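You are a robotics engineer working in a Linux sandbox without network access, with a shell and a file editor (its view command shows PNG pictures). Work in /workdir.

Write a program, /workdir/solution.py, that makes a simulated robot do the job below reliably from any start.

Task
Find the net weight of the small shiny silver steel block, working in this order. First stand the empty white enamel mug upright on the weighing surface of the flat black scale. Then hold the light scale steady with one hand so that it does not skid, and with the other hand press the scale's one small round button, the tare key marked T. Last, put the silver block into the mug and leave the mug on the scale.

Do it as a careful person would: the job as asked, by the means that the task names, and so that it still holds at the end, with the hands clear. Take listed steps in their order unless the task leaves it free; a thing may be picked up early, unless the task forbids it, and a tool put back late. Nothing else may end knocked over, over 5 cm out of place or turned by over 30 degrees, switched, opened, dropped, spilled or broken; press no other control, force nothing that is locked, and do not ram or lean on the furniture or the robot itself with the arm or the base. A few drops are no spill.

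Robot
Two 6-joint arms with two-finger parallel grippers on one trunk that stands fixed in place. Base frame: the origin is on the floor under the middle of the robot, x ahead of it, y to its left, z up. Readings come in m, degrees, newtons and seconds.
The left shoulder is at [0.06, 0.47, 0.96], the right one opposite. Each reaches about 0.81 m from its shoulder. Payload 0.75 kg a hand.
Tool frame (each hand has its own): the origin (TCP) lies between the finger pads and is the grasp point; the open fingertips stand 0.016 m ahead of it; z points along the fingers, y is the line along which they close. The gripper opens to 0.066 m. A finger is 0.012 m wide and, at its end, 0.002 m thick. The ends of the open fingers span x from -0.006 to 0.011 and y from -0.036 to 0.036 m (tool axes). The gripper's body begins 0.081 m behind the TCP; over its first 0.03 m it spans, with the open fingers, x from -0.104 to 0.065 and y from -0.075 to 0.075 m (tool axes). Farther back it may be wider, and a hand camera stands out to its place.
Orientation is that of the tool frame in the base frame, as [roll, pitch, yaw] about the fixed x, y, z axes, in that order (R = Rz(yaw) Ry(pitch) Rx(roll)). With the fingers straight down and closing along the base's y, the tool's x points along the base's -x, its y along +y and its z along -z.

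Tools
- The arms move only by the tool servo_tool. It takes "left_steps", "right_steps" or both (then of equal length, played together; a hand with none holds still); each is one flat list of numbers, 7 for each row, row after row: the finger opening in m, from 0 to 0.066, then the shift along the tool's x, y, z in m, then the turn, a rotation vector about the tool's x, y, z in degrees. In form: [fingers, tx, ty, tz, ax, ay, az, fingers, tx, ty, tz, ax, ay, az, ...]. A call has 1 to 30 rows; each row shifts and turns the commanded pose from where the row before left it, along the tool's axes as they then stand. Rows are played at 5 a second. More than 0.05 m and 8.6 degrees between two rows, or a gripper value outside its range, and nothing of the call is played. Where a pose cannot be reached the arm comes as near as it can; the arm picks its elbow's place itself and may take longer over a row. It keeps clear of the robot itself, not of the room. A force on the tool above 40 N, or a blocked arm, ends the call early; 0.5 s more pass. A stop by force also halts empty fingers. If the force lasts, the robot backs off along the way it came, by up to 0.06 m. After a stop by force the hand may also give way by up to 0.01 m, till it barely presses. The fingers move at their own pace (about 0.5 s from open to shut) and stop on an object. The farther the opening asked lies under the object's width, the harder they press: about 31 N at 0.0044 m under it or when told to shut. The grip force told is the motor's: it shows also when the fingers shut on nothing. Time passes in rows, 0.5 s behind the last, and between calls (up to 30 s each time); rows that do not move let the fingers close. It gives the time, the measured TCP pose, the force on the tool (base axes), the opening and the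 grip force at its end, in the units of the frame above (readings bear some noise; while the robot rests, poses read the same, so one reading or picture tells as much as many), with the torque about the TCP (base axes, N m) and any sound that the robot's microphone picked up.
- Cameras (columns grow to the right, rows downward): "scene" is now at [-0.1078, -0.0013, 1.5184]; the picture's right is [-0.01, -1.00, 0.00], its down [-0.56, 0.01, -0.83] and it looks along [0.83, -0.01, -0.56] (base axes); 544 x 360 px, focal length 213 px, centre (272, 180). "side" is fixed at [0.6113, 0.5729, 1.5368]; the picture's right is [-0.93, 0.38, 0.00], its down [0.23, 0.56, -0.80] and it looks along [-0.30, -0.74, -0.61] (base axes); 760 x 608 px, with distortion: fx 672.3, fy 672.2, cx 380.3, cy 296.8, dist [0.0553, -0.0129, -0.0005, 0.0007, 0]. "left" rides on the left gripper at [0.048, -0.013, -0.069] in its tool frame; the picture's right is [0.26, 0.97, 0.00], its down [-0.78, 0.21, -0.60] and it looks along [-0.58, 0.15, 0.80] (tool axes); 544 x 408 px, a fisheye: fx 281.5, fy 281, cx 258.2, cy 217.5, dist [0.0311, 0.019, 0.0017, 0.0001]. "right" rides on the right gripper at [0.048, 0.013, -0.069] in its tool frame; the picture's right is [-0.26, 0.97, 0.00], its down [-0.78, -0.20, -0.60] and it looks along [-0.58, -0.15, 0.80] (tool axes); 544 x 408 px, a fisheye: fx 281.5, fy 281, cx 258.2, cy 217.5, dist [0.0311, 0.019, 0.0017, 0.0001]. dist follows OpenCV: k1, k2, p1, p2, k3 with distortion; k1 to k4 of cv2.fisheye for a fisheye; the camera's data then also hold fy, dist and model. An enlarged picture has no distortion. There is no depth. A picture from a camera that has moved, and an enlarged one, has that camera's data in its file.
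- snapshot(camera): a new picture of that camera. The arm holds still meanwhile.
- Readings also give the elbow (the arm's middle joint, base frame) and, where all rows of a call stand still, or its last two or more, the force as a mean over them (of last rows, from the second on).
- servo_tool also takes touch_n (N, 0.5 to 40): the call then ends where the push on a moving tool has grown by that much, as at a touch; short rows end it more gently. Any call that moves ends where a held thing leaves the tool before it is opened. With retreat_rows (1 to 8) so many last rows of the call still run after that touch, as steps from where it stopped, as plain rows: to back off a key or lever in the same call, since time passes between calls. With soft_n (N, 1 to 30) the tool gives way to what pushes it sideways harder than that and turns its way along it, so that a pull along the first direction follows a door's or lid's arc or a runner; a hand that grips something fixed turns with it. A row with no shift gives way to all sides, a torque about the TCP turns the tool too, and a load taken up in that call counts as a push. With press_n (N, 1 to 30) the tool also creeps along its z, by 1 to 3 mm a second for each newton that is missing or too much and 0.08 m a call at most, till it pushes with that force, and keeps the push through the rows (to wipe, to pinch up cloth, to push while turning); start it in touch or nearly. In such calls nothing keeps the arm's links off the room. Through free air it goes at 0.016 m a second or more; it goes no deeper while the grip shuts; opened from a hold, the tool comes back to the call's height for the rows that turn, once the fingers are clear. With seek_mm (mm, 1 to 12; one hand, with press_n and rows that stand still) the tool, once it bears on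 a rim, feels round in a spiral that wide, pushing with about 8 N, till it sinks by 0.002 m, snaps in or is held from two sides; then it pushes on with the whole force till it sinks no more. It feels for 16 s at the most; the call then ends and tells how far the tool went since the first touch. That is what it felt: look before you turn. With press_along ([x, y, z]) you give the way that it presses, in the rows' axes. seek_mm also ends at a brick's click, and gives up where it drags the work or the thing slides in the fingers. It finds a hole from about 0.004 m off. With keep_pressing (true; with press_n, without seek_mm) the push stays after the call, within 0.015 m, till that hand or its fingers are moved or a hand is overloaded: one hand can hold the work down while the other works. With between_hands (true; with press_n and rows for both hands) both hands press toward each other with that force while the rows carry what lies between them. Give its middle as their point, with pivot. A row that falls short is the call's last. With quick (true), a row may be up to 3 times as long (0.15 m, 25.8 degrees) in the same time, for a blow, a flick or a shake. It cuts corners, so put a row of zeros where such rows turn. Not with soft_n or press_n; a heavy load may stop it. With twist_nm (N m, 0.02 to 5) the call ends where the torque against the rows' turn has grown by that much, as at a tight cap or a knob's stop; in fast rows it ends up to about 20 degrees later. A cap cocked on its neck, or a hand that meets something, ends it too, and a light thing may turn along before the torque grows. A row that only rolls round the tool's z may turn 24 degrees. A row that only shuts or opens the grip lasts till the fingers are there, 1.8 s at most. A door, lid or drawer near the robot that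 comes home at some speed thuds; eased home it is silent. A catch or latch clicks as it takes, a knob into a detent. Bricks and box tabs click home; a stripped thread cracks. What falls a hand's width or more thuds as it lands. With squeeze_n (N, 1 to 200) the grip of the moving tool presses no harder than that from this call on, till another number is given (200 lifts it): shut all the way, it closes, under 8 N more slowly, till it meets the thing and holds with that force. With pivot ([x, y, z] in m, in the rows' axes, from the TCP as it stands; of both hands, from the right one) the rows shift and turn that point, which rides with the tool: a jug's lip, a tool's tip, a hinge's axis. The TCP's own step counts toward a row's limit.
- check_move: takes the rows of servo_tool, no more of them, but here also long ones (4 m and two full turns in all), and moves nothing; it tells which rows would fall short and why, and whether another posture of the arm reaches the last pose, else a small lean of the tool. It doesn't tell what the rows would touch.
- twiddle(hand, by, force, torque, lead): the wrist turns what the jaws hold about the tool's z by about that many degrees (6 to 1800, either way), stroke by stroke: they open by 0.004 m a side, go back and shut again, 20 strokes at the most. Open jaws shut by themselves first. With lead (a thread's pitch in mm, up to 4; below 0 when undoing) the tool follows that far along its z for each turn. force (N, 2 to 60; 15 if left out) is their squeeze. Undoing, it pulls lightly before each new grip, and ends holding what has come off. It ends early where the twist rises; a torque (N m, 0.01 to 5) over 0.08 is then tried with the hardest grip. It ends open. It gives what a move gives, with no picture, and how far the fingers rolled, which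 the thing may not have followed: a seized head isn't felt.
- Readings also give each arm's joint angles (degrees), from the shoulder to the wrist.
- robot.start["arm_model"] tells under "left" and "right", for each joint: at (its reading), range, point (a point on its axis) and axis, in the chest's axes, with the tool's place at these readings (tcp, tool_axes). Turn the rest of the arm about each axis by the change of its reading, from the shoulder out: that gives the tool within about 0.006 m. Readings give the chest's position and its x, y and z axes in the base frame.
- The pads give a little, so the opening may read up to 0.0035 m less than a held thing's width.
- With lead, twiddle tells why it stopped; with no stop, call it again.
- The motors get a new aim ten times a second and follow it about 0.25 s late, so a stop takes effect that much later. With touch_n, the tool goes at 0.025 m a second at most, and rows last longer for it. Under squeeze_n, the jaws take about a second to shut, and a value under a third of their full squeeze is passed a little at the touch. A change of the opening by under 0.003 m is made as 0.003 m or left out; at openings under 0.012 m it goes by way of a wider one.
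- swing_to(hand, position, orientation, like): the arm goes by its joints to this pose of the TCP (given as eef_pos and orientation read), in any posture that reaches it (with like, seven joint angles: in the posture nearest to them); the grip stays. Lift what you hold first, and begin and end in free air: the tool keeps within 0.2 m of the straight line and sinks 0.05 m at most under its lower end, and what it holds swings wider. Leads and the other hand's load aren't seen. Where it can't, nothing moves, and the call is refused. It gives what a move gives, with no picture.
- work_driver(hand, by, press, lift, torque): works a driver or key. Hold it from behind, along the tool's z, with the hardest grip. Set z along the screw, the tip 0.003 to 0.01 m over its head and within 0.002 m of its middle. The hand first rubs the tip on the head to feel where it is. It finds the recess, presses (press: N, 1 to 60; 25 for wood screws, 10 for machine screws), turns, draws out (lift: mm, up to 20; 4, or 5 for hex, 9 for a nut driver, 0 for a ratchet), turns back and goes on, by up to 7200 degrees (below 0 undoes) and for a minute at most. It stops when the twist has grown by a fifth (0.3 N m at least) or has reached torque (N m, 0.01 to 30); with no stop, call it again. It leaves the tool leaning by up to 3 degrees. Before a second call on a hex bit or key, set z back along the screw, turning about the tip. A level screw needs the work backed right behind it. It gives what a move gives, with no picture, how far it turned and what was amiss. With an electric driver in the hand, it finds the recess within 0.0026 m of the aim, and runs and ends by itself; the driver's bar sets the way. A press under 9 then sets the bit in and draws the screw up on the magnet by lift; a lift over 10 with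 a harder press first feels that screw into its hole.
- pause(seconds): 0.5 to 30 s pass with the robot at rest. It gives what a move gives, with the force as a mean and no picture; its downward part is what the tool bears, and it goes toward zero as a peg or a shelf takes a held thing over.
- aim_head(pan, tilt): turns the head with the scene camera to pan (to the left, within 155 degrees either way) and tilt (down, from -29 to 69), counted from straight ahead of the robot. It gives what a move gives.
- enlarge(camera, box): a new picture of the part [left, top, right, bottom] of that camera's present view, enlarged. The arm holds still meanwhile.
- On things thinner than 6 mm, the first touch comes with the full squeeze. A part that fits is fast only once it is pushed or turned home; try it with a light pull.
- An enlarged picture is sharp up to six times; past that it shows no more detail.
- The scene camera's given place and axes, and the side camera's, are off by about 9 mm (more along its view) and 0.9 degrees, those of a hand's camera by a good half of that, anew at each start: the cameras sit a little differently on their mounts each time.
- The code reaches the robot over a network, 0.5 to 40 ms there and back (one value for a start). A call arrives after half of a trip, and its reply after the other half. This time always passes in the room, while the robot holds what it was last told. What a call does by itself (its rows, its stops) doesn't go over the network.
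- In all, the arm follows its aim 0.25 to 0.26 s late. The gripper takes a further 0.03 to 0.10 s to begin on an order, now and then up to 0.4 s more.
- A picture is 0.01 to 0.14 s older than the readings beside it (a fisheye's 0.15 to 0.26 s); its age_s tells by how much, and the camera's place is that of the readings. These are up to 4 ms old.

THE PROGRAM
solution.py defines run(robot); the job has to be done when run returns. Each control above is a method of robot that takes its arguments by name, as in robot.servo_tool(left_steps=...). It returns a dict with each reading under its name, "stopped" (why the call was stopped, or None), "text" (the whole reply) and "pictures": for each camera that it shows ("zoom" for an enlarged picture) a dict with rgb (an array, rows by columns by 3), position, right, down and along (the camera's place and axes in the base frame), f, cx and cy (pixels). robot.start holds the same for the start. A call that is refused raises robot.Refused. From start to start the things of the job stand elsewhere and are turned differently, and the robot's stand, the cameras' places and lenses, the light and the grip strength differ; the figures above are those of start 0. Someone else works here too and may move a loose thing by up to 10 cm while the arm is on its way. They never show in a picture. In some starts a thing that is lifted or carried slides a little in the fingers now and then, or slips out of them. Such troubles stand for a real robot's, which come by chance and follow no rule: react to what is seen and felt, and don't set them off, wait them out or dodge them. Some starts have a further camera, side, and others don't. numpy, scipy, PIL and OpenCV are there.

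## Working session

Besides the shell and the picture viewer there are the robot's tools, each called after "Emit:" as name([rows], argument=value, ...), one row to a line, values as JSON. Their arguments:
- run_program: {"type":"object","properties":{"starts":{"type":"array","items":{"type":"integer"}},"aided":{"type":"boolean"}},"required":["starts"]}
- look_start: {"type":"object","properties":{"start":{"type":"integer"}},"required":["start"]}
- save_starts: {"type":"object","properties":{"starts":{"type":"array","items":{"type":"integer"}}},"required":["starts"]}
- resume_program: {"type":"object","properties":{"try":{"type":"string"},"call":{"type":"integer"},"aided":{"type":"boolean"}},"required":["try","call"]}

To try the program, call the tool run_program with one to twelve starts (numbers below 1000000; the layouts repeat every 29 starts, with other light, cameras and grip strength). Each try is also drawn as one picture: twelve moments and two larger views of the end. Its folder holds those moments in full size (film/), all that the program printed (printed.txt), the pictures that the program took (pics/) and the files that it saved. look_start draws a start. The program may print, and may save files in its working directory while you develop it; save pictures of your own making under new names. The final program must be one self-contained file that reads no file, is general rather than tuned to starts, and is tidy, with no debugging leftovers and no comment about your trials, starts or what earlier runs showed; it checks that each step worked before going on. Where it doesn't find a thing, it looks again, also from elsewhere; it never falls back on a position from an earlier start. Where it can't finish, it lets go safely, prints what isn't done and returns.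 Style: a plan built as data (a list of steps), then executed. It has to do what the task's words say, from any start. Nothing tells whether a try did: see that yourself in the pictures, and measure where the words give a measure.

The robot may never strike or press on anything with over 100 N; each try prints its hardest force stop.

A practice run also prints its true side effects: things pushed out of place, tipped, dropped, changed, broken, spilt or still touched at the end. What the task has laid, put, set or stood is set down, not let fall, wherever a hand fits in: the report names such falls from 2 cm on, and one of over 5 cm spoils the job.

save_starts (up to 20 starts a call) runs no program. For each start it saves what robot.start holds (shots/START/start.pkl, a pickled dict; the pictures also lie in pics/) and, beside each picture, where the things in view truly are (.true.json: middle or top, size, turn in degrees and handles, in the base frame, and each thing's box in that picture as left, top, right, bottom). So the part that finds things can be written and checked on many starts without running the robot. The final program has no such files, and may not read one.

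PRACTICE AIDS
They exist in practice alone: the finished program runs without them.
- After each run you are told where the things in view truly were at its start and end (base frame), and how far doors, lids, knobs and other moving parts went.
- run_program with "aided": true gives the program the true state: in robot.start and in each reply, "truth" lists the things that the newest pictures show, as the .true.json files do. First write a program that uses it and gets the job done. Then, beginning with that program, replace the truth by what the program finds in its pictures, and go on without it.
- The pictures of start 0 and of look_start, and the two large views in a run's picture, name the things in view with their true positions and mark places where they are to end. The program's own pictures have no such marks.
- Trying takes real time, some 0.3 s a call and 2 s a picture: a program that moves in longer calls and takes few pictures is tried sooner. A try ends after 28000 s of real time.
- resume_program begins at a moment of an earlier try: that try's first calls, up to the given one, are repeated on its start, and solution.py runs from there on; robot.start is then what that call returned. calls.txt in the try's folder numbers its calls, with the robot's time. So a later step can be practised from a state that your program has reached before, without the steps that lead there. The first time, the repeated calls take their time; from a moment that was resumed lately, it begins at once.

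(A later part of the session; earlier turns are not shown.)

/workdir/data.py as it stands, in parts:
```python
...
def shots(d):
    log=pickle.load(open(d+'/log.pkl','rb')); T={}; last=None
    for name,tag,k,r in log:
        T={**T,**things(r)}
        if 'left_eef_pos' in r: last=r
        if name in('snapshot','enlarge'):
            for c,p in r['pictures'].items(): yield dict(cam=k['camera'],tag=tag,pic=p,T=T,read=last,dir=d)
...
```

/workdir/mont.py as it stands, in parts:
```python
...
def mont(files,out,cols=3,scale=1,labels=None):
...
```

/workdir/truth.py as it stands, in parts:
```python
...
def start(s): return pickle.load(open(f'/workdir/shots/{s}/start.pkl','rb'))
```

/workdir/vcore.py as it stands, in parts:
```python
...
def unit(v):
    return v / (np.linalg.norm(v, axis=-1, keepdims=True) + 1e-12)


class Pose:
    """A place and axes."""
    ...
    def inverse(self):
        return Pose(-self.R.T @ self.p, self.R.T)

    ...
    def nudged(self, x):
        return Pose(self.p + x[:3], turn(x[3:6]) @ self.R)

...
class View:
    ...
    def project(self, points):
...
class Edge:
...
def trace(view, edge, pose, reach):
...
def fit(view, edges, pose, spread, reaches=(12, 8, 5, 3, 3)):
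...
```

```bash
cd /workdir; cut -c1-150 runs/008_start7/notes.txt | sed 's/ w 0.06.*//'
```

```text
1 swing left t 1.6 [0.3331, 0.3983, 1.0941]  err [ 3.1 -1.7 -5.9] [0.3 1.3 0.1] F [12.5, -3.4, 8.0]
14 swing right t 11.2 [0.3282, -0.2027, 1.0951]  err [-1.8 -2.7 -4.9] [-0.7  0.9 -0.3] F [-11.0, -11.1, -7.7]
27  right t 21.8 [0.2541, -0.4698, 1.1554]  err [ 4.1  0.2 -4.6] [0.6 0.6 0.2] F [6.8, 1.3, 3.5]
28 go [  50. -200.  -50.] left t 23.9 [0.378, 0.2036, 1.043]  err [-2.   3.6 -7. ] [0.6 0.8 0.5] F [-13.2, 12.4, -8.3]
29 go [0. 0. 0.] left t 24.6 [0.3784, 0.2028, 1.0434]  err [-1.6  2.8 -6.6] [0.6 0.8 0.5] F [-13.0, 11.7, -8.3]
30 go [  0.   0. -15.] left t 25.7 [0.3806, 0.2011, 1.0345]  err [ 0.6  1.1 -0.5] [0.  0.4 0.4] F [3.2, -2.9, 7.6]
31 go [  0.   0. -15.] left t 27.0 [0.3804, 0.2008, 1.0189]  err [ 0.4  0.8 -1.1] [0.  0.4 0.4] F [2.5, -2.5, 7.5]
32 go [  0.   0. -15.] left t 28.1 [0.38, 0.201, 1.0034]  err [ 0.   1.  -1.6] [0.  0.4 0.4] F [3.5, -2.5, 7.4]
33 go [  0.   0. -15.] left t 29.4 [0.3809, 0.2004, 0.9884]  err [ 0.9  0.4 -1.6] [0.  0.4 0.3] F [3.9, -2.4, 7.0]
34 go [ 0.  0. -5.] left t 30.1 [0.3801, 0.2011, 0.9839]  err [ 0.1  1.1 -1.1] [0.1 0.4 0.3] F [3.5, -1.8, 7.0]
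35 go [0. 0. 5.] left t 30.9 [0.3794, 0.2017, 0.9832]  err [-0.6  1.7 -6.8] [0.3 0.7 0.3] F [-7.3, 7.5, -4.0]
36 go [ 0.  0. 60.] left t 32.8 [0.3797, 0.2008, 1.0345]  err [ -0.3   0.8 -15.5] [1.1 1.7 0.2] F [-6.3, 5.5, -8.9]
37 go [  0.   0. -60.] left t 34.1 [0.3799, 0.2008, 0.9868]  err [-0.1  0.8 -3.2] [0.2 0.6 0.3] F [4.7, -4.1, 6.4]
38 go [ 0.  0. 60.] left t 35.4 [0.3798, 0.2008, 1.0345]  err [ -0.2   0.8 -15.5] [1.1 1.6 0.2] F [-6.9, 5.3, -10.0]
39 go [ 120. -100.    0.] left t 37.1 [0.4967, 0.1035, 1.0396]  err [ -3.3   3.5 -10.4] [1.2 1.4 0.1] F [-16.1, 14.8, -7.5]
40 go [0. 0. 0.] left t 37.8 [0.4975, 0.1025, 1.0403]  err [-2.5  2.5 -9.7] [1.1 1.2 0.1] F [-16.5, 14.4, -7.8]
41 go [  0.   0. -15.] left t 38.9 [0.5005, 0.1005, 1.0314]  err [ 0.5  0.5 -3.6] [0.5 0.5 0.1] F [4.5, -4.1, 8.6]
42 go [  0.   0. -15.] left t 40.2 [0.5006, 0.1003, 1.0163]  err [ 0.6  0.3 -3.7] [0.5 0.5 0.1] F [4.9, -3.5, 7.0]
43 go [  0.   0. -15.] left t 41.3 [0.5, 0.1008, 1.0022]  err [ 0.   0.8 -2.8] [0.5 0.5 0.1] F [4.1, -3.1, 7.6]
44 go [  0.   0. -15.] left t 42.6 [0.4999, 0.1007, 0.9867]  err [-0.1  0.7 -3.3] [0.5 0.4 0.1] F [4.7, -2.5, 6.8]
45 go [ 0.  0. -5.] left t 43.3 [0.4997, 0.1007, 0.9821]  err [-0.3  0.7 -2.9] [0.5 0.5 0. ] F [4.3, -3.4, 7.3]
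46 go [0. 0. 5.] left t 44.0 [0.4991, 0.1013, 0.9811]  err [-0.9  1.3 -8.9] [0.7 0.7 0. ] F [-6.4, 8.5, -1.8]
47 go [ 0.  0. 60.] left t 46.0 [0.4991, 0.1012, 1.0334]  err [ -0.9   1.2 -16.6] [1.3 1.4 0. ] F [-13.6, 12.1, -10.1]
48 go [  0.   0. -60.] left t 47.3 [0.4998, 0.1008, 0.9849]  err [-0.2  0.8 -5.1] [0.6 0.6 0. ] F [6.5, -5.0, 6.4]
49 go [ 0.  0. 60.] left t 48.6 [0.499, 0.1011, 1.0325]  err [ -1.    1.1 -17.5] [1.3 1.4 0. ] F [-13.8, 11.3, -9.1]
50 go [ 60. -40.   0.] left t 49.7 [0.5555, 0.0616, 1.0366]  err [ -4.5   1.6 -13.4] [ 1.5  1.5 -0.1] F [-18.5, 15.4, -5.9]
51 go [0. 0. 0.] left t 50.4 [0.5568, 0.061, 1.0372]  err [ -3.2   1.  -12.8] [ 1.3  1.3 -0.1] F [-18.4, 14.6, -5.1]
52 go [  0.   0. -15.] left t 51.5 [0.5585, 0.0595, 1.0293]  err [-1.5 -0.5 -5.7] [ 0.7  0.6 -0.1] F [5.3, -4.5, 8.1]
53 go [  0.   0. -15.] left t 52.8 [0.559, 0.0594, 1.0148]  err [-1.  -0.6 -5.2] [ 0.7  0.4 -0.1] F [4.5, -3.8, 7.7]
54 go [  0.   0. -15.] left t 53.9 [0.5587, 0.0599, 1.0005]  err [-1.3 -0.1 -4.5] [ 0.7  0.4 -0.1] F [4.6, -3.4, 7.7]
55 go [  0.   0. -15.] left t 55.2 [0.5592, 0.0595, 0.9845]  err [-0.8 -0.5 -5.5] [ 0.7  0.4 -0.1] F [4.2, -3.9, 6.6]
56 go [ 0.  0. -5.] left t 55.9 [0.5582, 0.0602, 0.979]  err [-1.8  0.2 -6. ] [ 0.8  0.5 -0.1] F [3.9, -4.2, 6.8]
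57 go [0. 0. 5.] left t 56.7 [0.5577, 0.0608, 0.9775]  err [ -2.3   0.8 -12.5] [ 1.   0.8 -0.1] F [-13.0, 10.6, -3.1]
58 go [ 0.  0. 60.] left t 58.6 [0.5595, 0.0599, 1.0223]  err [ -0.5  -0.1 -27.7] [ 1.6  2.1 -0.1] F [-10.8, 7.9, -9.4]
59 go [  0.   0. -60.] left t 59.9 [0.5592, 0.06, 0.9834]  err [-0.8  0.  -6.6] [ 0.5  0.7 -0. ] F [5.7, -5.4, 6.5]
60 go [ 0.  0. 60.] left t 61.2 [0.5595, 0.0595, 1.0223]  err [ -0.5  -0.5 -27.7] [ 1.5  2.  -0.1] F [-9.7, 7.9, -8.9]
```

```bash
cd /workdir
cat > v4.py <<'E'
from vcore import *; from data import *; from mont import mont; from truth import start
from scipy.optimize import least_squares
from scipy.sparse import lil_matrix
np.set_printoptions(precision=4,suppress=True,linewidth=150)
def tool(r,h): return Pose(r[h+'_eef_pos'],Rotation.from_euler('xyz',r[h+'_orientation'],degrees=True).as_matrix())
def fedges(g,w):
    xa,xb,yo,zt,sxa,sxb,syo,syi,yi=g
    d=np.linspace(.002,.04,20)[:,None]; P=[];O=[];A=[]
    for s in (1,-1):
        for p,a,o in (([xa,s*(w/2+yo),zt],[sxa,s*syo,-1],[0,s,.4]),([xb,s*(w/2+yi),zt],[-sxb,s*syi,-1],[-1,-s,.3])):
            P.append(p+d*a); A.append(np.tile(unit(np.array(a)),(len(d),1))); O.append(np.tile(o,(len(d),1)))
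        t=np.linspace(.2,.8,5)[:,None]
        P.append([xb,s*(w/2+yi),zt]+t*[xa-xb,0,0]); A.append(np.tile([1,0,0],(5,1))); O.append(np.tile([0,0,1],(5,1)))
    return Edge('light',np.vstack(P),np.vstack(O),np.vstack(A),1,.04)
groups=[]
for s in range(40):
    S=start(s)
    for h in('left','right'):
        v=View(S['pictures'][h]); v.camera=tool(S,h).inverse()*v.camera; groups.append([(v,S[h+'_width'],h)])
for d in sorted(glob.glob('runs/008*')):
    for h in('left','right'):
        G=[]
        for s in shots(d):
            if s['cam']==h:
                v=View(s['pic']); v.camera=tool(s['read'],h).inverse()*v.camera; G.append((v,s['read'][h+'_width'],h))
        groups.append([x for x in G if x[1]>.02]); print([x[1] for x in G])
for h in('left','right'):
    C=[G[0][0].camera for G in groups if G[0][2]==h]
    print(h,np.mean([c.p for c in C],0),np.std([c.p for c in C],0),np.mean([c.R for c in C],0).T)
g=np.array([.006,-.001,.0015,.016,.35,.35,.46,.08,0]); S=np.array([.003,.003,.003,.005,.005,.005])
cur=[Pose([0,0,0]) for G in groups]
for it in range(3):
    obs=[]
    for i,G in enumerate(groups):
        v,w,h=G[0]
        cur[i],good,vis,_=fit(v,[fedges(g,w)],Pose([0,0,0]),S,(25,15,10,6,4,3))
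        obs.append([trace(v,fedges(g,w),cur[i],4) for v,w,h in G])
    n=len(groups)
    def res(x):
        g=x[:9]; out=[]; 
        for i,G in enumerate(groups):
            P=cur[i].nudged(x[9+6*i:15+6*i])
            for (v,w,h),(t,nr,f,_) in zip(G,obs[i]): out.append(((v.project(P(fedges(g,w).points))-t)*nr).sum(1)*f)
            out.append(np.r_[P.p,Rotation.from_matrix(P.R).as_rotvec()]/S*.4)
        return np.concatenate(out)
    x0=np.r_[g,np.zeros(6*n)]; m=len(res(x0)); sp=lil_matrix((m,len(x0))); sp[:,:9]=1; k=0
    for i,G in enumerate(groups):
        l=len(G)*90+6; sp[k:k+l,9+6*i:15+6*i]=1; k+=l
    r=least_squares(res,x0,jac_sparsity=sp,loss='cauchy',f_scale=.7,max_nfev=15,x_scale=np.r_[[.001]*4,[.02]*4,.001,np.tile(S,n)])
    g=r.x[:9]; cur=[P.nudged(r.x[9+6*i:15+6*i]) for i,P in enumerate(cur)]
    print(g,np.percentile(np.abs(r.fun),[50,90]))
X=np.array([np.r_[P.p*1000,np.degrees(Rotation.from_matrix(P.R).as_rotvec())] for P in cur]); print(X.mean(0),X.std(0))
ims=[]
for i in (0,7,80,81):
    for v,w,h in groups[i][:3:2]:
        im=cv2.resize(((v.lens['rgb']/255.)**.6*255).astype('uint8'),None,fx=2,fy=2,interpolation=cv2.INTER_CUBIC)
        for u in v.project(cur[i](fedges(g,w).points)): cv2.circle(im,tuple(int(a) for a in u*2),1,(0,255,0),-1)
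        ims.append(im[260:660,200:850])
mont(ims,'/tmp/a.png',3,.8)
E
time python3 v4.py
```

```text
[0.0659, 0.045, 0.0248, 0.0079, 0.0, 0.0659]
[0.0659, 0.045, 0.0248, 0.0079, 0.0, 0.0655]
[0.0659, 0.0451, 0.025, 0.008, 0.0, 0.0659]
[0.0659, 0.0451, 0.025, 0.008, 0.0, 0.0659]
left [ 0.0477 -0.0128 -0.0684] [0.001  0.0008 0.0005] [[ 0.2559  0.9667  0.0002]
 [-0.7758  0.2054 -0.5967]
 [-0.5768  0.1525  0.8025]]
right [ 0.0478  0.0126 -0.0697] [0.0005 0.0002 0.0005] [[-0.2559  0.9667  0.0002]
 [-0.7758 -0.2052 -0.5966]
 [-0.5767 -0.1528  0.8025]]
[ 0.0061 -0.0013  0.0015  0.0159  0.3483  0.3484  0.4598  0.089  -0.0001] [0.0047 0.5228]
[ 0.0061 -0.0014  0.0015  0.0159  0.3474  0.3482  0.4596  0.0923 -0.0001] [0.0186 0.4829]
[ 0.0061 -0.0014  0.0015  0.0159  0.3465  0.3486  0.4595  0.0936 -0.0001] [0.017 0.467]
[-0.3385 -0.4605  0.0918  0.0103 -0.0069 -0.004 ] [4.3889 3.1752 5.1591 0.1474 0.0379 0.1072]
real	0m19.475s
user	0m18.978s
sys	0m0.574s
```

View /tmp/a.png

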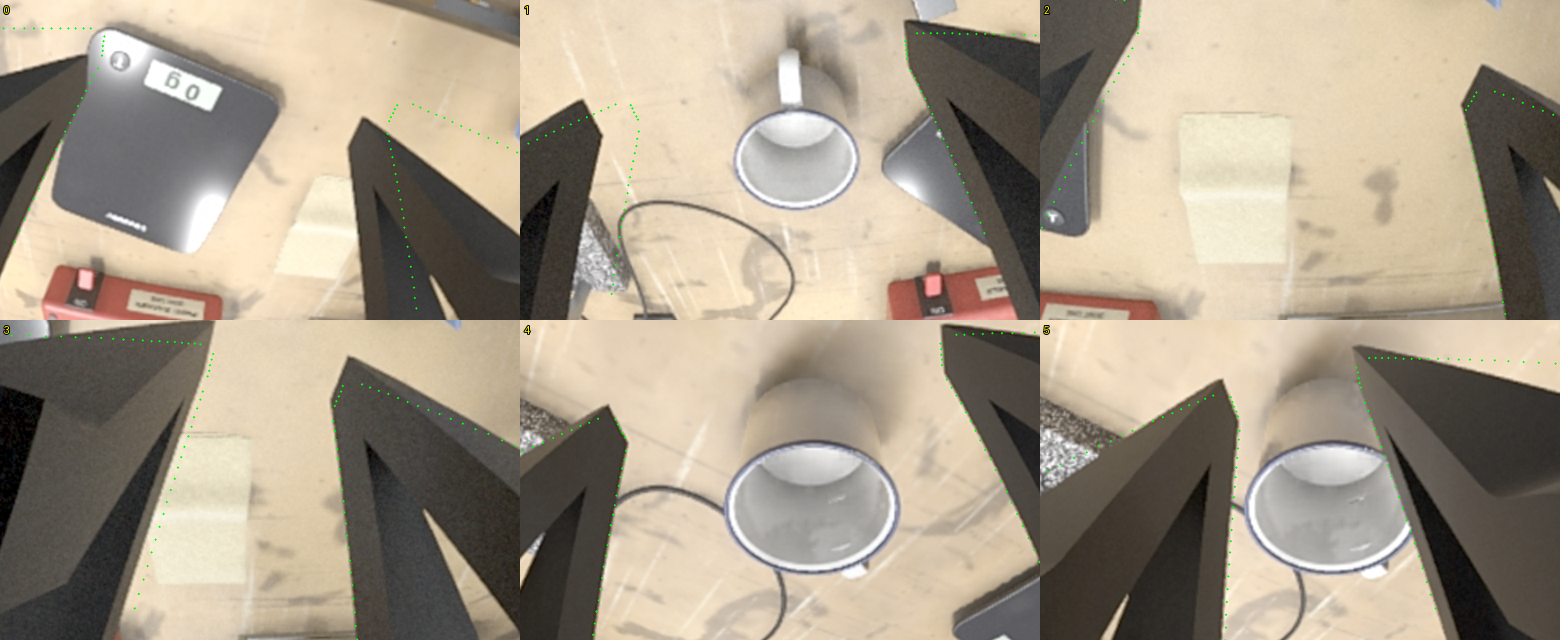

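```bash
cd /workdir && ls && cat explib.py && cat vcore.py
```

```text
data.py
e1.py
e2.py
e3.py
e4.py
e5.py
explib.py
kin.py
mont.py
pics
runs
shots
solution.py
start0
truth.py
v0.py
v1.py
v2.py
v3.py
v4.py
vcore.py
import numpy as np, pickle, time, os
from scipy.spatial.transform import Rotation as Rot
def rv(v): return Rot.from_rotvec(v).as_matrix()
def rpy(o): return Rot.from_euler('xyz',o,degrees=True).as_matrix()
def to_rpy(R): return [float(x) for x in Rot.from_matrix(R).as_euler('xyz',degrees=True)]
SH={'left':np.array([.06,.47,.96]),'right':np.array([.06,-.47,.96])}
def toolR(az,tilt,roll=0):
    az,tilt,roll=np.radians([az,tilt,roll])
    return rv([0,0,az])@rv([0,-tilt,0])@np.diag([-1.,1,-1])@rv([0,0,roll])
def azim(h,p):
    d=np.array(p)-SH[h]; return np.degrees(np.arctan2(d[1],d[0]))
class X:
    def __init__(s,robot):
        s.r=robot; s.last=robot.start; s.log=[]; s.w={'left':.066,'right':.066}
    def call(s,name,tag='',**k):
        r=getattr(s.r,name)(**k)
        s.log.append((name,tag,k,r))
        if 'left_eef_pos' in r: s.last=r
        return r
    def pose(s,h): return np.array(s.last[h+'_eef_pos']),rpy(s.last[h+'_orientation'])
    def rows(s,h,p,R=None,w=None,step=.03,astep=7,hold=0):
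        p0,R0=s.pose(h)
        if R is None: R=R0
        if w is not None: s.w[h]=w
        dp=np.array(p)-p0; dr=Rot.from_matrix(R0.T@R).as_rotvec()
        n=int(max(1,np.ceil(np.linalg.norm(dp)/step),np.ceil(np.degrees(np.linalg.norm(dr))/astep)))
        out=[];Rc=R0
        for i in range(n):
            out.append([s.w[h],*(Rc.T@dp/n),*np.degrees(dr/n)]); Rc=Rc@rv(dr/n)
        out+=[[s.w[h],0,0,0,0,0,0]]*hold
        return out
    def move(s,h,p,R=None,w=None,step=.03,astep=7,hold=0,tag='',**k):
        rows=s.rows(h,p,R,w,step,astep,hold)
        for i in range(0,len(rows),30):
            r=s.call('servo_tool',tag,**{h+'_steps':[float(x) for row in rows[i:i+30] for x in row]},**k)
            if r['stopped']: break
        s.show(h,tag,p,R)
        return r
    def show(s,h,tag='',p=None,R=None):
        r=s.last; q,Q=s.pose(h)
        e='' if p is None else ' err '+str(np.round((q-p)*1000,1))
        if R is not None: e+=' '+str(np.round(np.degrees(Rot.from_matrix(Q@R.T).as_rotvec()),1))
        s.say(len(s.log),tag,h,'t',r['t'],r[h+'_eef_pos'],e,'F',r[h+'_wrist_force'],'w',r[h+'_width'],r[h+'_gripper_force'],'stop',r['stopped'],list(r.get('pictures',{})))
    def say(s,*a): open('notes.txt','a').write(' '.join(str(v) for v in a)+'\n')
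    def save(s): pickle.dump(s.log,open('log.pkl','wb'))
def project(pic,P):
    d=np.asarray(P,float)-pic['position']; x=d@pic['right']; y=d@pic['down']; z=d@pic['along']
    if pic.get('model')=='fisheye':
        r=np.hypot(x,y)+1e-12; th=np.arctan2(r,z); k=pic['dist']; t2=th*th
        g=th*(1+t2*(k[0]+t2*(k[1]+t2*(k[2]+t2*k[3]))))/r
    else: g=1/z
    return np.stack([pic['cx']+pic['f']*x*g,pic['cy']+pic.get('fy',pic['f'])*y*g],-1)
def settle(x,h,p,R,n=3,tag=''):
    x.move(h,p,R,tag=tag)
    for i in range(n):
        if np.linalg.norm(x.pose(h)[0]-p)<.0015: break
        x.move(h,p,R,tag=tag+'+',step=.005)
def need_tilt(h,p,reach=.585):
    d=np.array(p)-SH[h]; r=np.hypot(d[0],d[1])
    for t in range(0,91):
        a=np.radians(t)
        if np.hypot(r-.2*np.sin(a),d[2]+.2*np.cos(a))<reach: return t
    return None
def zoom_at(x,cam,pts,tag,margin=1.0):
    c=project(cam,np.array(pts)); lo,hi=c.min(0),c.max(0); m=(lo+hi)/2; hw=max((hi-lo)[0]/2,(hi-lo)[1]/2*544/360,45.4)*margin; hh=hw*360/544
    m=np.clip(m,[hw,hh],[544-hw,360-hh])
    return x.call('enlarge',tag,camera='scene',box=[float(m[0]-hw),float(m[1]-hh),float(m[0]+hw),float(m[1]+hh)])
def things(r):
    T={}
    t=r['truth']
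    for o in (t['things'] if isinstance(t,dict) and 'things' in t else t): T[o['name']]=o
    return T
import cv2
import numpy as np
from scipy.ndimage import gaussian_filter1d
from scipy.spatial.transform import Rotation

UP = np.array([0.0, 0.0, 1.0])
BENCH_Z = 0.90


def turn(vector):
    return Rotation.from_rotvec(np.array(vector, float)).as_matrix()


def unit(v):
    return v / (np.linalg.norm(v, axis=-1, keepdims=True) + 1e-12)


class Pose:
    """A place and axes."""

    def __init__(self, p, R=np.eye(3)):
        self.p, self.R = np.array(p, float), np.array(R, float)

    def __call__(self, points):
        return np.asarray(points) @ self.R.T + self.p

    def __mul__(self, other):
        return Pose(self(other.p), self.R @ other.R)

    def inverse(self):
        return Pose(-self.R.T @ self.p, self.R.T)

    def shifted(self, by):
        return Pose(self.p + by, self.R)

    def nudged(self, x):
        return Pose(self.p + x[:3], turn(x[3:6]) @ self.R)

    @property
    def yaw(self):
        return np.arctan2(self.R[1, 0], self.R[0, 0])


class View:
    def __init__(self, picture, camera=None):
        self.lens = picture
        self.camera = camera or Pose(picture["position"], np.column_stack(
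            [picture["right"], picture["down"], picture["along"]]))
        rgb = cv2.GaussianBlur(picture["rgb"].astype(np.float32), (0, 0), 0.8) + 8
        self.maps = {"warm": np.log(rgb[..., 0] / rgb[..., 2]), "light": rgb.mean(axis=2) / 255,
                     "blue": np.log(2 * rgb[..., 2] / (rgb[..., 0] + rgb[..., 1])),
                     "clear": np.ones(rgb.shape[:2], np.float32)}

    def project(self, points):
        x, y, z = np.moveaxis((np.asarray(points) - self.camera.p) @ self.camera.R, -1, 0)
        lens = self.lens
        if lens.get("model") == "fisheye":
            r = np.hypot(x, y) + 1e-12
            angle = np.arctan2(r, z)
            gain = angle * np.polyval([*lens["dist"][3::-1], 1.0], angle ** 2) / r
        else:
            gain = 1 / np.maximum(z, 1e-3)
        return np.stack([lens["cx"] + lens["f"] * x * gain,
                         lens["cy"] + lens.get("fy", lens["f"]) * y * gain], axis=-1)

    def sample(self, name, pixels):
        uv = np.clip(pixels - 0.5, -1e4, 1e4).astype(np.float32)
        return cv2.remap(self.maps[name], uv[..., 0], uv[..., 1], cv2.INTER_LINEAR)


class Edge:
    def __init__(self, channel, points, outward, along, sign=1, least=0.03):
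        self.channel, self.sign, self.least = channel, sign, least
        self.points, self.outward, self.along = points, outward, along


def rounded_box(width, length, radius, step, centre=(0, 0, 0)):
    """Points on a rounded rectangle, with their outward and running directions."""
    points, outward = [], []
    half = np.array([width / 2 - radius, length / 2 - radius, 0])
    corners = half * [[1, 1, 0], [-1, 1, 0], [-1, -1, 0], [1, -1, 0]]
    for i, corner in enumerate(corners):
        count = int(radius * np.pi / 2 / step)
        for angle in (i + (np.arange(count) + 0.5) / max(count, 1)) * np.pi / 2:
            outward.append([np.cos(angle), np.sin(angle), 0])
            points.append(corner + radius * np.array(outward[-1]))
        side = corners[(i + 1) % 4] - corner
        count = int(np.linalg.norm(side) / step)
        for part in (np.arange(count) + 1) / (count + 1):
            outward.append([-np.sin(i * np.pi / 2), np.cos(i * np.pi / 2), 0])
            points.append(corner + part * side + radius * np.array(outward[-1]))
    return np.array(points) + centre, np.array(outward), np.cross(UP, outward)


def trace(view, edge, pose, reach):
    uv = view.project(pose(edge.points))
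    run = unit(view.project(pose(edge.points + 1e-4 * edge.along)) - uv)
    normal = run[:, ::-1] * [1, -1]
    out = view.project(pose(edge.points + 1e-4 * edge.outward)) - uv
    normal *= np.sign((out * normal).sum(axis=1))[:, None]
    steps = np.arange(-reach - 3, reach + 3.1, 0.5)
    grid = uv[:, None] + steps[:, None] * normal[:, None]
    profile = sum(view.sample(edge.channel, grid + k * run[:, None]) for k in (-1.5, 0, 1.5)) / 3
    clear = view.sample("clear", grid) > 0.99
    if edge.sign:
        response = 2 * edge.sign * gaussian_filter1d(profile, 1.5, axis=1, order=1)
    else:
        response = gaussian_filter1d(profile, 2, axis=1) - gaussian_filter1d(profile, 8, axis=1)
    usable = cv2.erode(clear.astype(np.uint8), np.ones((1, 9))) > 0
    rated = response * usable * (np.abs(steps) <= reach) / (1 + (steps / reach) ** 2)
    best = np.clip(rated.argmax(axis=1), 1, len(steps) - 2)
    a, b, c = (response[np.arange(len(uv)), best + k] for k in (-1, 0, 1))
    offset = steps[best] + 0.25 * np.clip((c - a) / np.maximum(2 * b - a - c, 1e-9), -1, 1)
    visible = usable[:, len(steps) // 2]
    found = visible & (b > edge.least) & (b >= a) & (b >= c) & (rated.max(axis=1) > 0)
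    return uv + offset[:, None] * normal, normal, found, visible


def fit(view, edges, pose, spread, reaches=(12, 8, 5, 3, 3)):
    x, spread = np.zeros(6), np.array(spread, float)
    points = np.vstack([e.points for e in edges])
    for reach in reaches:
        target, normal, found, visible = (np.concatenate(part) for part in zip(
            *(trace(view, e, pose.nudged(x), reach) for e in edges)))

        def miss(x):
            return ((view.project(pose.nudged(x)(points)) - target) * normal).sum(axis=1)

        for _ in range(4):
            r = miss(x)
            J = np.column_stack([(miss(x + 1e-5 * d) - r) / 1e-5 for d in np.eye(6)])
            weight = found / (1 + (r / (0.25 * reach)) ** 2) ** 2
            H = J.T @ (J * weight[:, None]) + np.diag(spread ** -2)
            x -= np.linalg.solve(H, J.T @ (weight * r) + x / spread ** 2)
    good = found & (np.abs(miss(x)) < 1.5)
    return pose.nudged(x), good, visible, np.linalg.inv(H)
```

```bash
cd /workdir && cat kin.py data.py v3.py v4.py e5.py truth.py mont.py; ls runs; ls runs/007_start100; ls shots/0
```

```text
import numpy as np
from scipy.spatial.transform import Rotation as Rot
def rv(v): return Rot.from_rotvec(v).as_matrix()
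def rpy(o): return Rot.from_euler('xyz',o,degrees=True).as_matrix()
def zero_model(m,chest=np.array([0,0,.96])):
    at=np.radians(m['at']); P=np.array(m['point'])+chest; A=np.array(m['axis'],float); tcp=np.array(m['tcp'])+chest; R=np.array(m['tool_axes']).T
    P=P.copy()
    for i in range(7):
        if np.linalg.norm(A[i])<.5: continue
        M=rv(-at[i]*A[i]/np.linalg.norm(A[i]))
        for j in range(i+1,7):
            P[j]=P[i]+M@(P[j]-P[i]); A[j]=M@A[j]
        tcp=P[i]+M@(tcp-P[i]); R=M@R
    return P,A,tcp,R
if __name__=='__main__':
    from truth import *
    np.set_printoptions(precision=4,suppress=True)
    for s in (0,1):
      for h in ('left','right'):
        m=start(s)['arm_model'][h]
        P,A,t,R=zero_model(m); print(h,m['at']); print(np.hstack([P,A])); print(t,R)
import pickle,glob,numpy as np
def things(r):
    t=r.get('truth') or []
    return {o['name']:o for o in (t['things'] if isinstance(t,dict) and 'things' in t else t)}
def shots(d):
    log=pickle.load(open(d+'/log.pkl','rb')); T={}; last=None
    for name,tag,k,r in log:
        T={**T,**things(r)}
        if 'left_eef_pos' in r: last=r
        if name in('snapshot','enlarge'):
            for c,p in r['pictures'].items(): yield dict(cam=k['camera'],tag=tag,pic=p,T=T,read=last,dir=d)
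def mug_xy(T):
    m=T['enamel mug']; a=np.radians(m['yaw']); return np.array(m['centre'][:2])-.016*np.array([np.cos(a),np.sin(a)])
DIRS=['runs/006_start2']+sorted(glob.glob('runs/007_*'))
from vcore import *; from data import *; from mont import mont
np.set_printoptions(precision=4,suppress=True,linewidth=150)
def edges(P,v):
    p,o,a=rounded_box(.17,.22,.021,.004)
    c=(unit(v.camera.p-P(p))*(o@P.R.T)).sum(1)
    p=p+o*(-1.17-2.14*c+1.08*c*c)[:,None]*1e-3-[0,0,.0035]
    return [Edge('warm',p,o,a),Edge('light',*rounded_box(.0602,.0242,0,.003,(0,-.0858,.0003)),-1,.03)]
acc=[];ims=[]
for d in DIRS:
    for s in shots(d):
        if s['tag']=='scale' and s['cam']=='scene':
            T=s['T']['parts scale']; v=View(s['pic']);P=Pose(np.array(T['centre'])+[0,0,.009],turn([0,0,np.radians(T['yaw'])]))
            P,good,vis,C=fit(v,edges(P,v),P,[.02,.02,.02,.015,.015,.03],(30,20,12,8,5,3,3))
            X,Y=np.meshgrid(np.arange(-.05,.095,.00025),np.arange(-.06,-.12,-.00025))
            ims.append(v.sample('light',v.project(P(np.dstack([X,Y,X*0+.0003])))))
gg=lambda a:np.dstack([np.clip(a,0,255).astype('uint8')]*3)
mont([gg(m**.6*255) for m in ims[:8]+[np.median(ims,0)]],'/tmp/a.png',3)
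from vcore import *; from data import *; from mont import mont; from truth import start
from scipy.optimize import least_squares
from scipy.sparse import lil_matrix
np.set_printoptions(precision=4,suppress=True,linewidth=150)
def tool(r,h): return Pose(r[h+'_eef_pos'],Rotation.from_euler('xyz',r[h+'_orientation'],degrees=True).as_matrix())
def fedges(g,w):
    xa,xb,yo,zt,sxa,sxb,syo,syi,yi=g
    d=np.linspace(.002,.04,20)[:,None]; P=[];O=[];A=[]
    for s in (1,-1):
        for p,a,o in (([xa,s*(w/2+yo),zt],[sxa,s*syo,-1],[0,s,.4]),([xb,s*(w/2+yi),zt],[-sxb,s*syi,-1],[-1,-s,.3])):
            P.append(p+d*a); A.append(np.tile(unit(np.array(a)),(len(d),1))); O.append(np.tile(o,(len(d),1)))
        t=np.linspace(.2,.8,5)[:,None]
        P.append([xb,s*(w/2+yi),zt]+t*[xa-xb,0,0]); A.append(np.tile([1,0,0],(5,1))); O.append(np.tile([0,0,1],(5,1)))
    return Edge('light',np.vstack(P),np.vstack(O),np.vstack(A),1,.04)
groups=[]
for s in range(40):
    S=start(s)
    for h in('left','right'):
        v=View(S['pictures'][h]); v.camera=tool(S,h).inverse()*v.camera; groups.append([(v,S[h+'_width'],h)])
for d in sorted(glob.glob('runs/008*')):
    for h in('left','right'):
        G=[]
        for s in shots(d):
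            if s['cam']==h:
                v=View(s['pic']); v.camera=tool(s['read'],h).inverse()*v.camera; G.append((v,s['read'][h+'_width'],h))
        groups.append([x for x in G if x[1]>.02]); print([x[1] for x in G])
for h in('left','right'):
    C=[G[0][0].camera for G in groups if G[0][2]==h]
    print(h,np.mean([c.p for c in C],0),np.std([c.p for c in C],0),np.mean([c.R for c in C],0).T)
g=np.array([.006,-.001,.0015,.016,.35,.35,.46,.08,0]); S=np.array([.003,.003,.003,.005,.005,.005])
cur=[Pose([0,0,0]) for G in groups]
for it in range(3):
    obs=[]
    for i,G in enumerate(groups):
        v,w,h=G[0]
        cur[i],good,vis,_=fit(v,[fedges(g,w)],Pose([0,0,0]),S,(25,15,10,6,4,3))
        obs.append([trace(v,fedges(g,w),cur[i],4) for v,w,h in G])
    n=len(groups)
    def res(x):
        g=x[:9]; out=[]; 
        for i,G in enumerate(groups):
            P=cur[i].nudged(x[9+6*i:15+6*i])
            for (v,w,h),(t,nr,f,_) in zip(G,obs[i]): out.append(((v.project(P(fedges(g,w).points))-t)*nr).sum(1)*f)
            out.append(np.r_[P.p,Rotation.from_matrix(P.R).as_rotvec()]/S*.4)
        return np.concatenate(out)
    x0=np.r_[g,np.zeros(6*n)]; m=len(res(x0)); sp=lil_matrix((m,len(x0))); sp[:,:9]=1; k=0
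    for i,G in enumerate(groups):
        l=len(G)*90+6; sp[k:k+l,9+6*i:15+6*i]=1; k+=l
    r=least_squares(res,x0,jac_sparsity=sp,loss='cauchy',f_scale=.7,max_nfev=15,x_scale=np.r_[[.001]*4,[.02]*4,.001,np.tile(S,n)])
    g=r.x[:9]; cur=[P.nudged(r.x[9+6*i:15+6*i]) for i,P in enumerate(cur)]
    print(g,np.percentile(np.abs(r.fun),[50,90]))
X=np.array([np.r_[P.p*1000,np.degrees(Rotation.from_matrix(P.R).as_rotvec())] for P in cur]); print(X.mean(0),X.std(0))
ims=[]
for i in (0,7,80,81):
    for v,w,h in groups[i][:3:2]:
        im=cv2.resize(((v.lens['rgb']/255.)**.6*255).astype('uint8'),None,fx=2,fy=2,interpolation=cv2.INTER_CUBIC)
        for u in v.project(cur[i](fedges(g,w).points)): cv2.circle(im,tuple(int(a) for a in u*2),1,(0,255,0),-1)
        ims.append(im[260:660,200:850])
mont(ims,'/tmp/a.png',3,.8)
def run(robot):
    x=X(robot)
    cmd={}
    for h,y in (('left',.40),('right',-.2)):
        p=np.array([.33,y,1.10]); R=toolR(azim(h,p),0)
        x.call('swing_to',hand=h,position=[float(v) for v in p],orientation=to_rpy(R),like=[0,0,0,70,0,110,0]); x.show(h,'swing',p,R)
        for w in (.066,.045,.025,.008,0,.066):
            x.call('servo_tool',**{h+'_steps':[w,0,0,0,0,0,0]*3}); x.call('snapshot','finger',camera=h)
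        cmd[h]=(p,R)
    h='right'; p=np.array([.25,-.47,1.16]); x.move(h,p,toolR(0,0))
    h='left'; rec=[]
    def go(p,R,step=.02,hold=0):
        p0,R0=cmd[h]; p=np.array(p,float); dp=p-p0; dr=Rot.from_matrix(R0.T@R).as_rotvec()
        n=int(max(1,np.ceil(np.linalg.norm(dp)/step),np.ceil(np.degrees(np.linalg.norm(dr))/7))); rows=[];Rc=R0
        for i in range(n): rows+=[.066,*(Rc.T@dp/n),*np.degrees(dr/n)]; Rc=Rc@rv(dr/n)
        rows+=[.066,0,0,0,0,0,0]*hold
        r=x.call('servo_tool',left_steps=[float(v) for v in rows]); cmd[h]=(p,R); x.show(h,'go %s'%np.round(dp*1000),p,R); rec.append((p,R,r))
    for c,t in (([.38,.2,1.05],0),([.5,.1,1.05],28),([.56,.06,1.05],45)):
        c=np.array(c); R=toolR(azim(h,c),t)
        go(c,R,.03); go(c,R)
        for k in range(4): go(c-[0,0,.015*(k+1)],R,.005)
        go(c-[0,0,.065],R,.005); go(c-[0,0,.06],R,.005)
        go(c,R,.01)
        go(c-[0,0,.06],R,.02)
        go(c,R,.02)
    pickle.dump(rec,open('rec.pkl','wb'))
    x.save()
import json,glob,pickle,numpy as np
def truth(s):
    T={}
    for f in sorted(glob.glob(f'/workdir/shots/{s}/pics/*.true.json')):
        for t in json.load(open(f))['things']:
            T.setdefault(t['name'],t)
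    return T
def start(s): return pickle.load(open(f'/workdir/shots/{s}/start.pkl','rb'))
import sys
from PIL import Image, ImageDraw
def mont(files,out,cols=3,scale=1,labels=None):
    ims=[Image.open(f).convert('RGB') if isinstance(f,str) else Image.fromarray(f) for f in files]
    if scale!=1: ims=[im.resize((int(im.width*scale),int(im.height*scale)),Image.LANCZOS) for im in ims]
    w=max(i.width for i in ims); h=max(i.height for i in ims)
    W=Image.new('RGB',(w*min(cols,len(ims)),h*((len(ims)+cols-1)//cols)))
    for i,im in enumerate(ims):
        l=labels[i] if labels else (files[i].split('/')[-1] if isinstance(files[i],str) else str(i))
        ImageDraw.Draw(im).text((4,4),str(l),fill=(255,255,0),stroke_width=1,stroke_fill=(0,0,0))
        W.paste(im,(w*(i%cols),h*(i//cols)))
    W.save(out)
if __name__=='__main__': mont(sys.argv[3:],sys.argv[1],int(sys.argv[2]))
003_start0
004_start0
005_start1
006_start2
007_start100
007_start101
007_start102
007_start103
007_start104
007_start105
007_start106
007_start107
007_start108
007_start109
007_start110
007_start111
008_start36
008_start7
calls.txt
film
film.png
log.pkl
notes.txt
pics
printed.txt
solution.py
pics
start.pkl
```

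View /workdir/start0/pics/000_side.png

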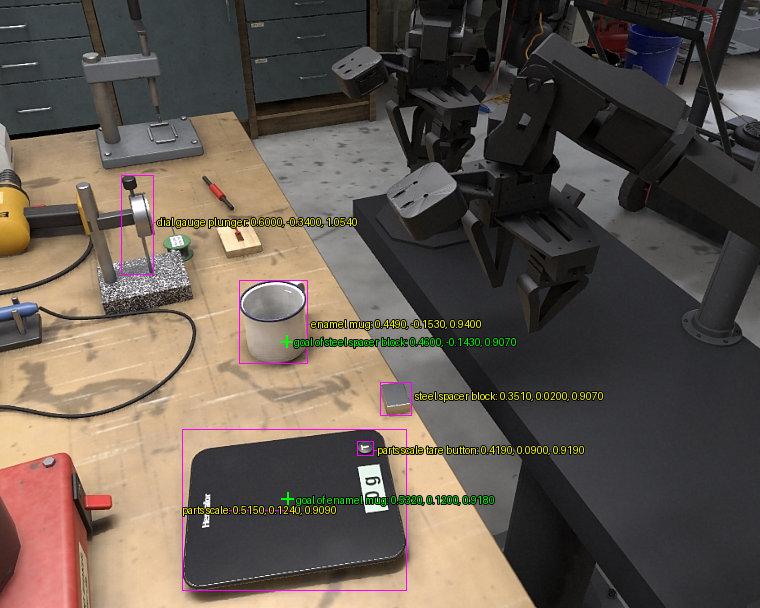

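```bash
cd /workdir && cat > /tmp/f.py <<'E'
import sys; sys.path.insert(0,'/workdir')
from vcore import *; from data import *; from mont import mont
ims=[]
for s in shots('runs/008_start7'):
    if s['cam']=='left':
        im=cv2.resize(((s['pic']['rgb']/255.)**.6*255).astype('uint8'),None,fx=2,fy=2,interpolation=cv2.INTER_CUBIC)
        ims.append(im[200:816,100:1000])
mont([ims[0],ims[1],ims[2],ims[4]],'/tmp/a.png',2,.8)
E
python3 /tmp/f.py
```

```text
(no output)
```

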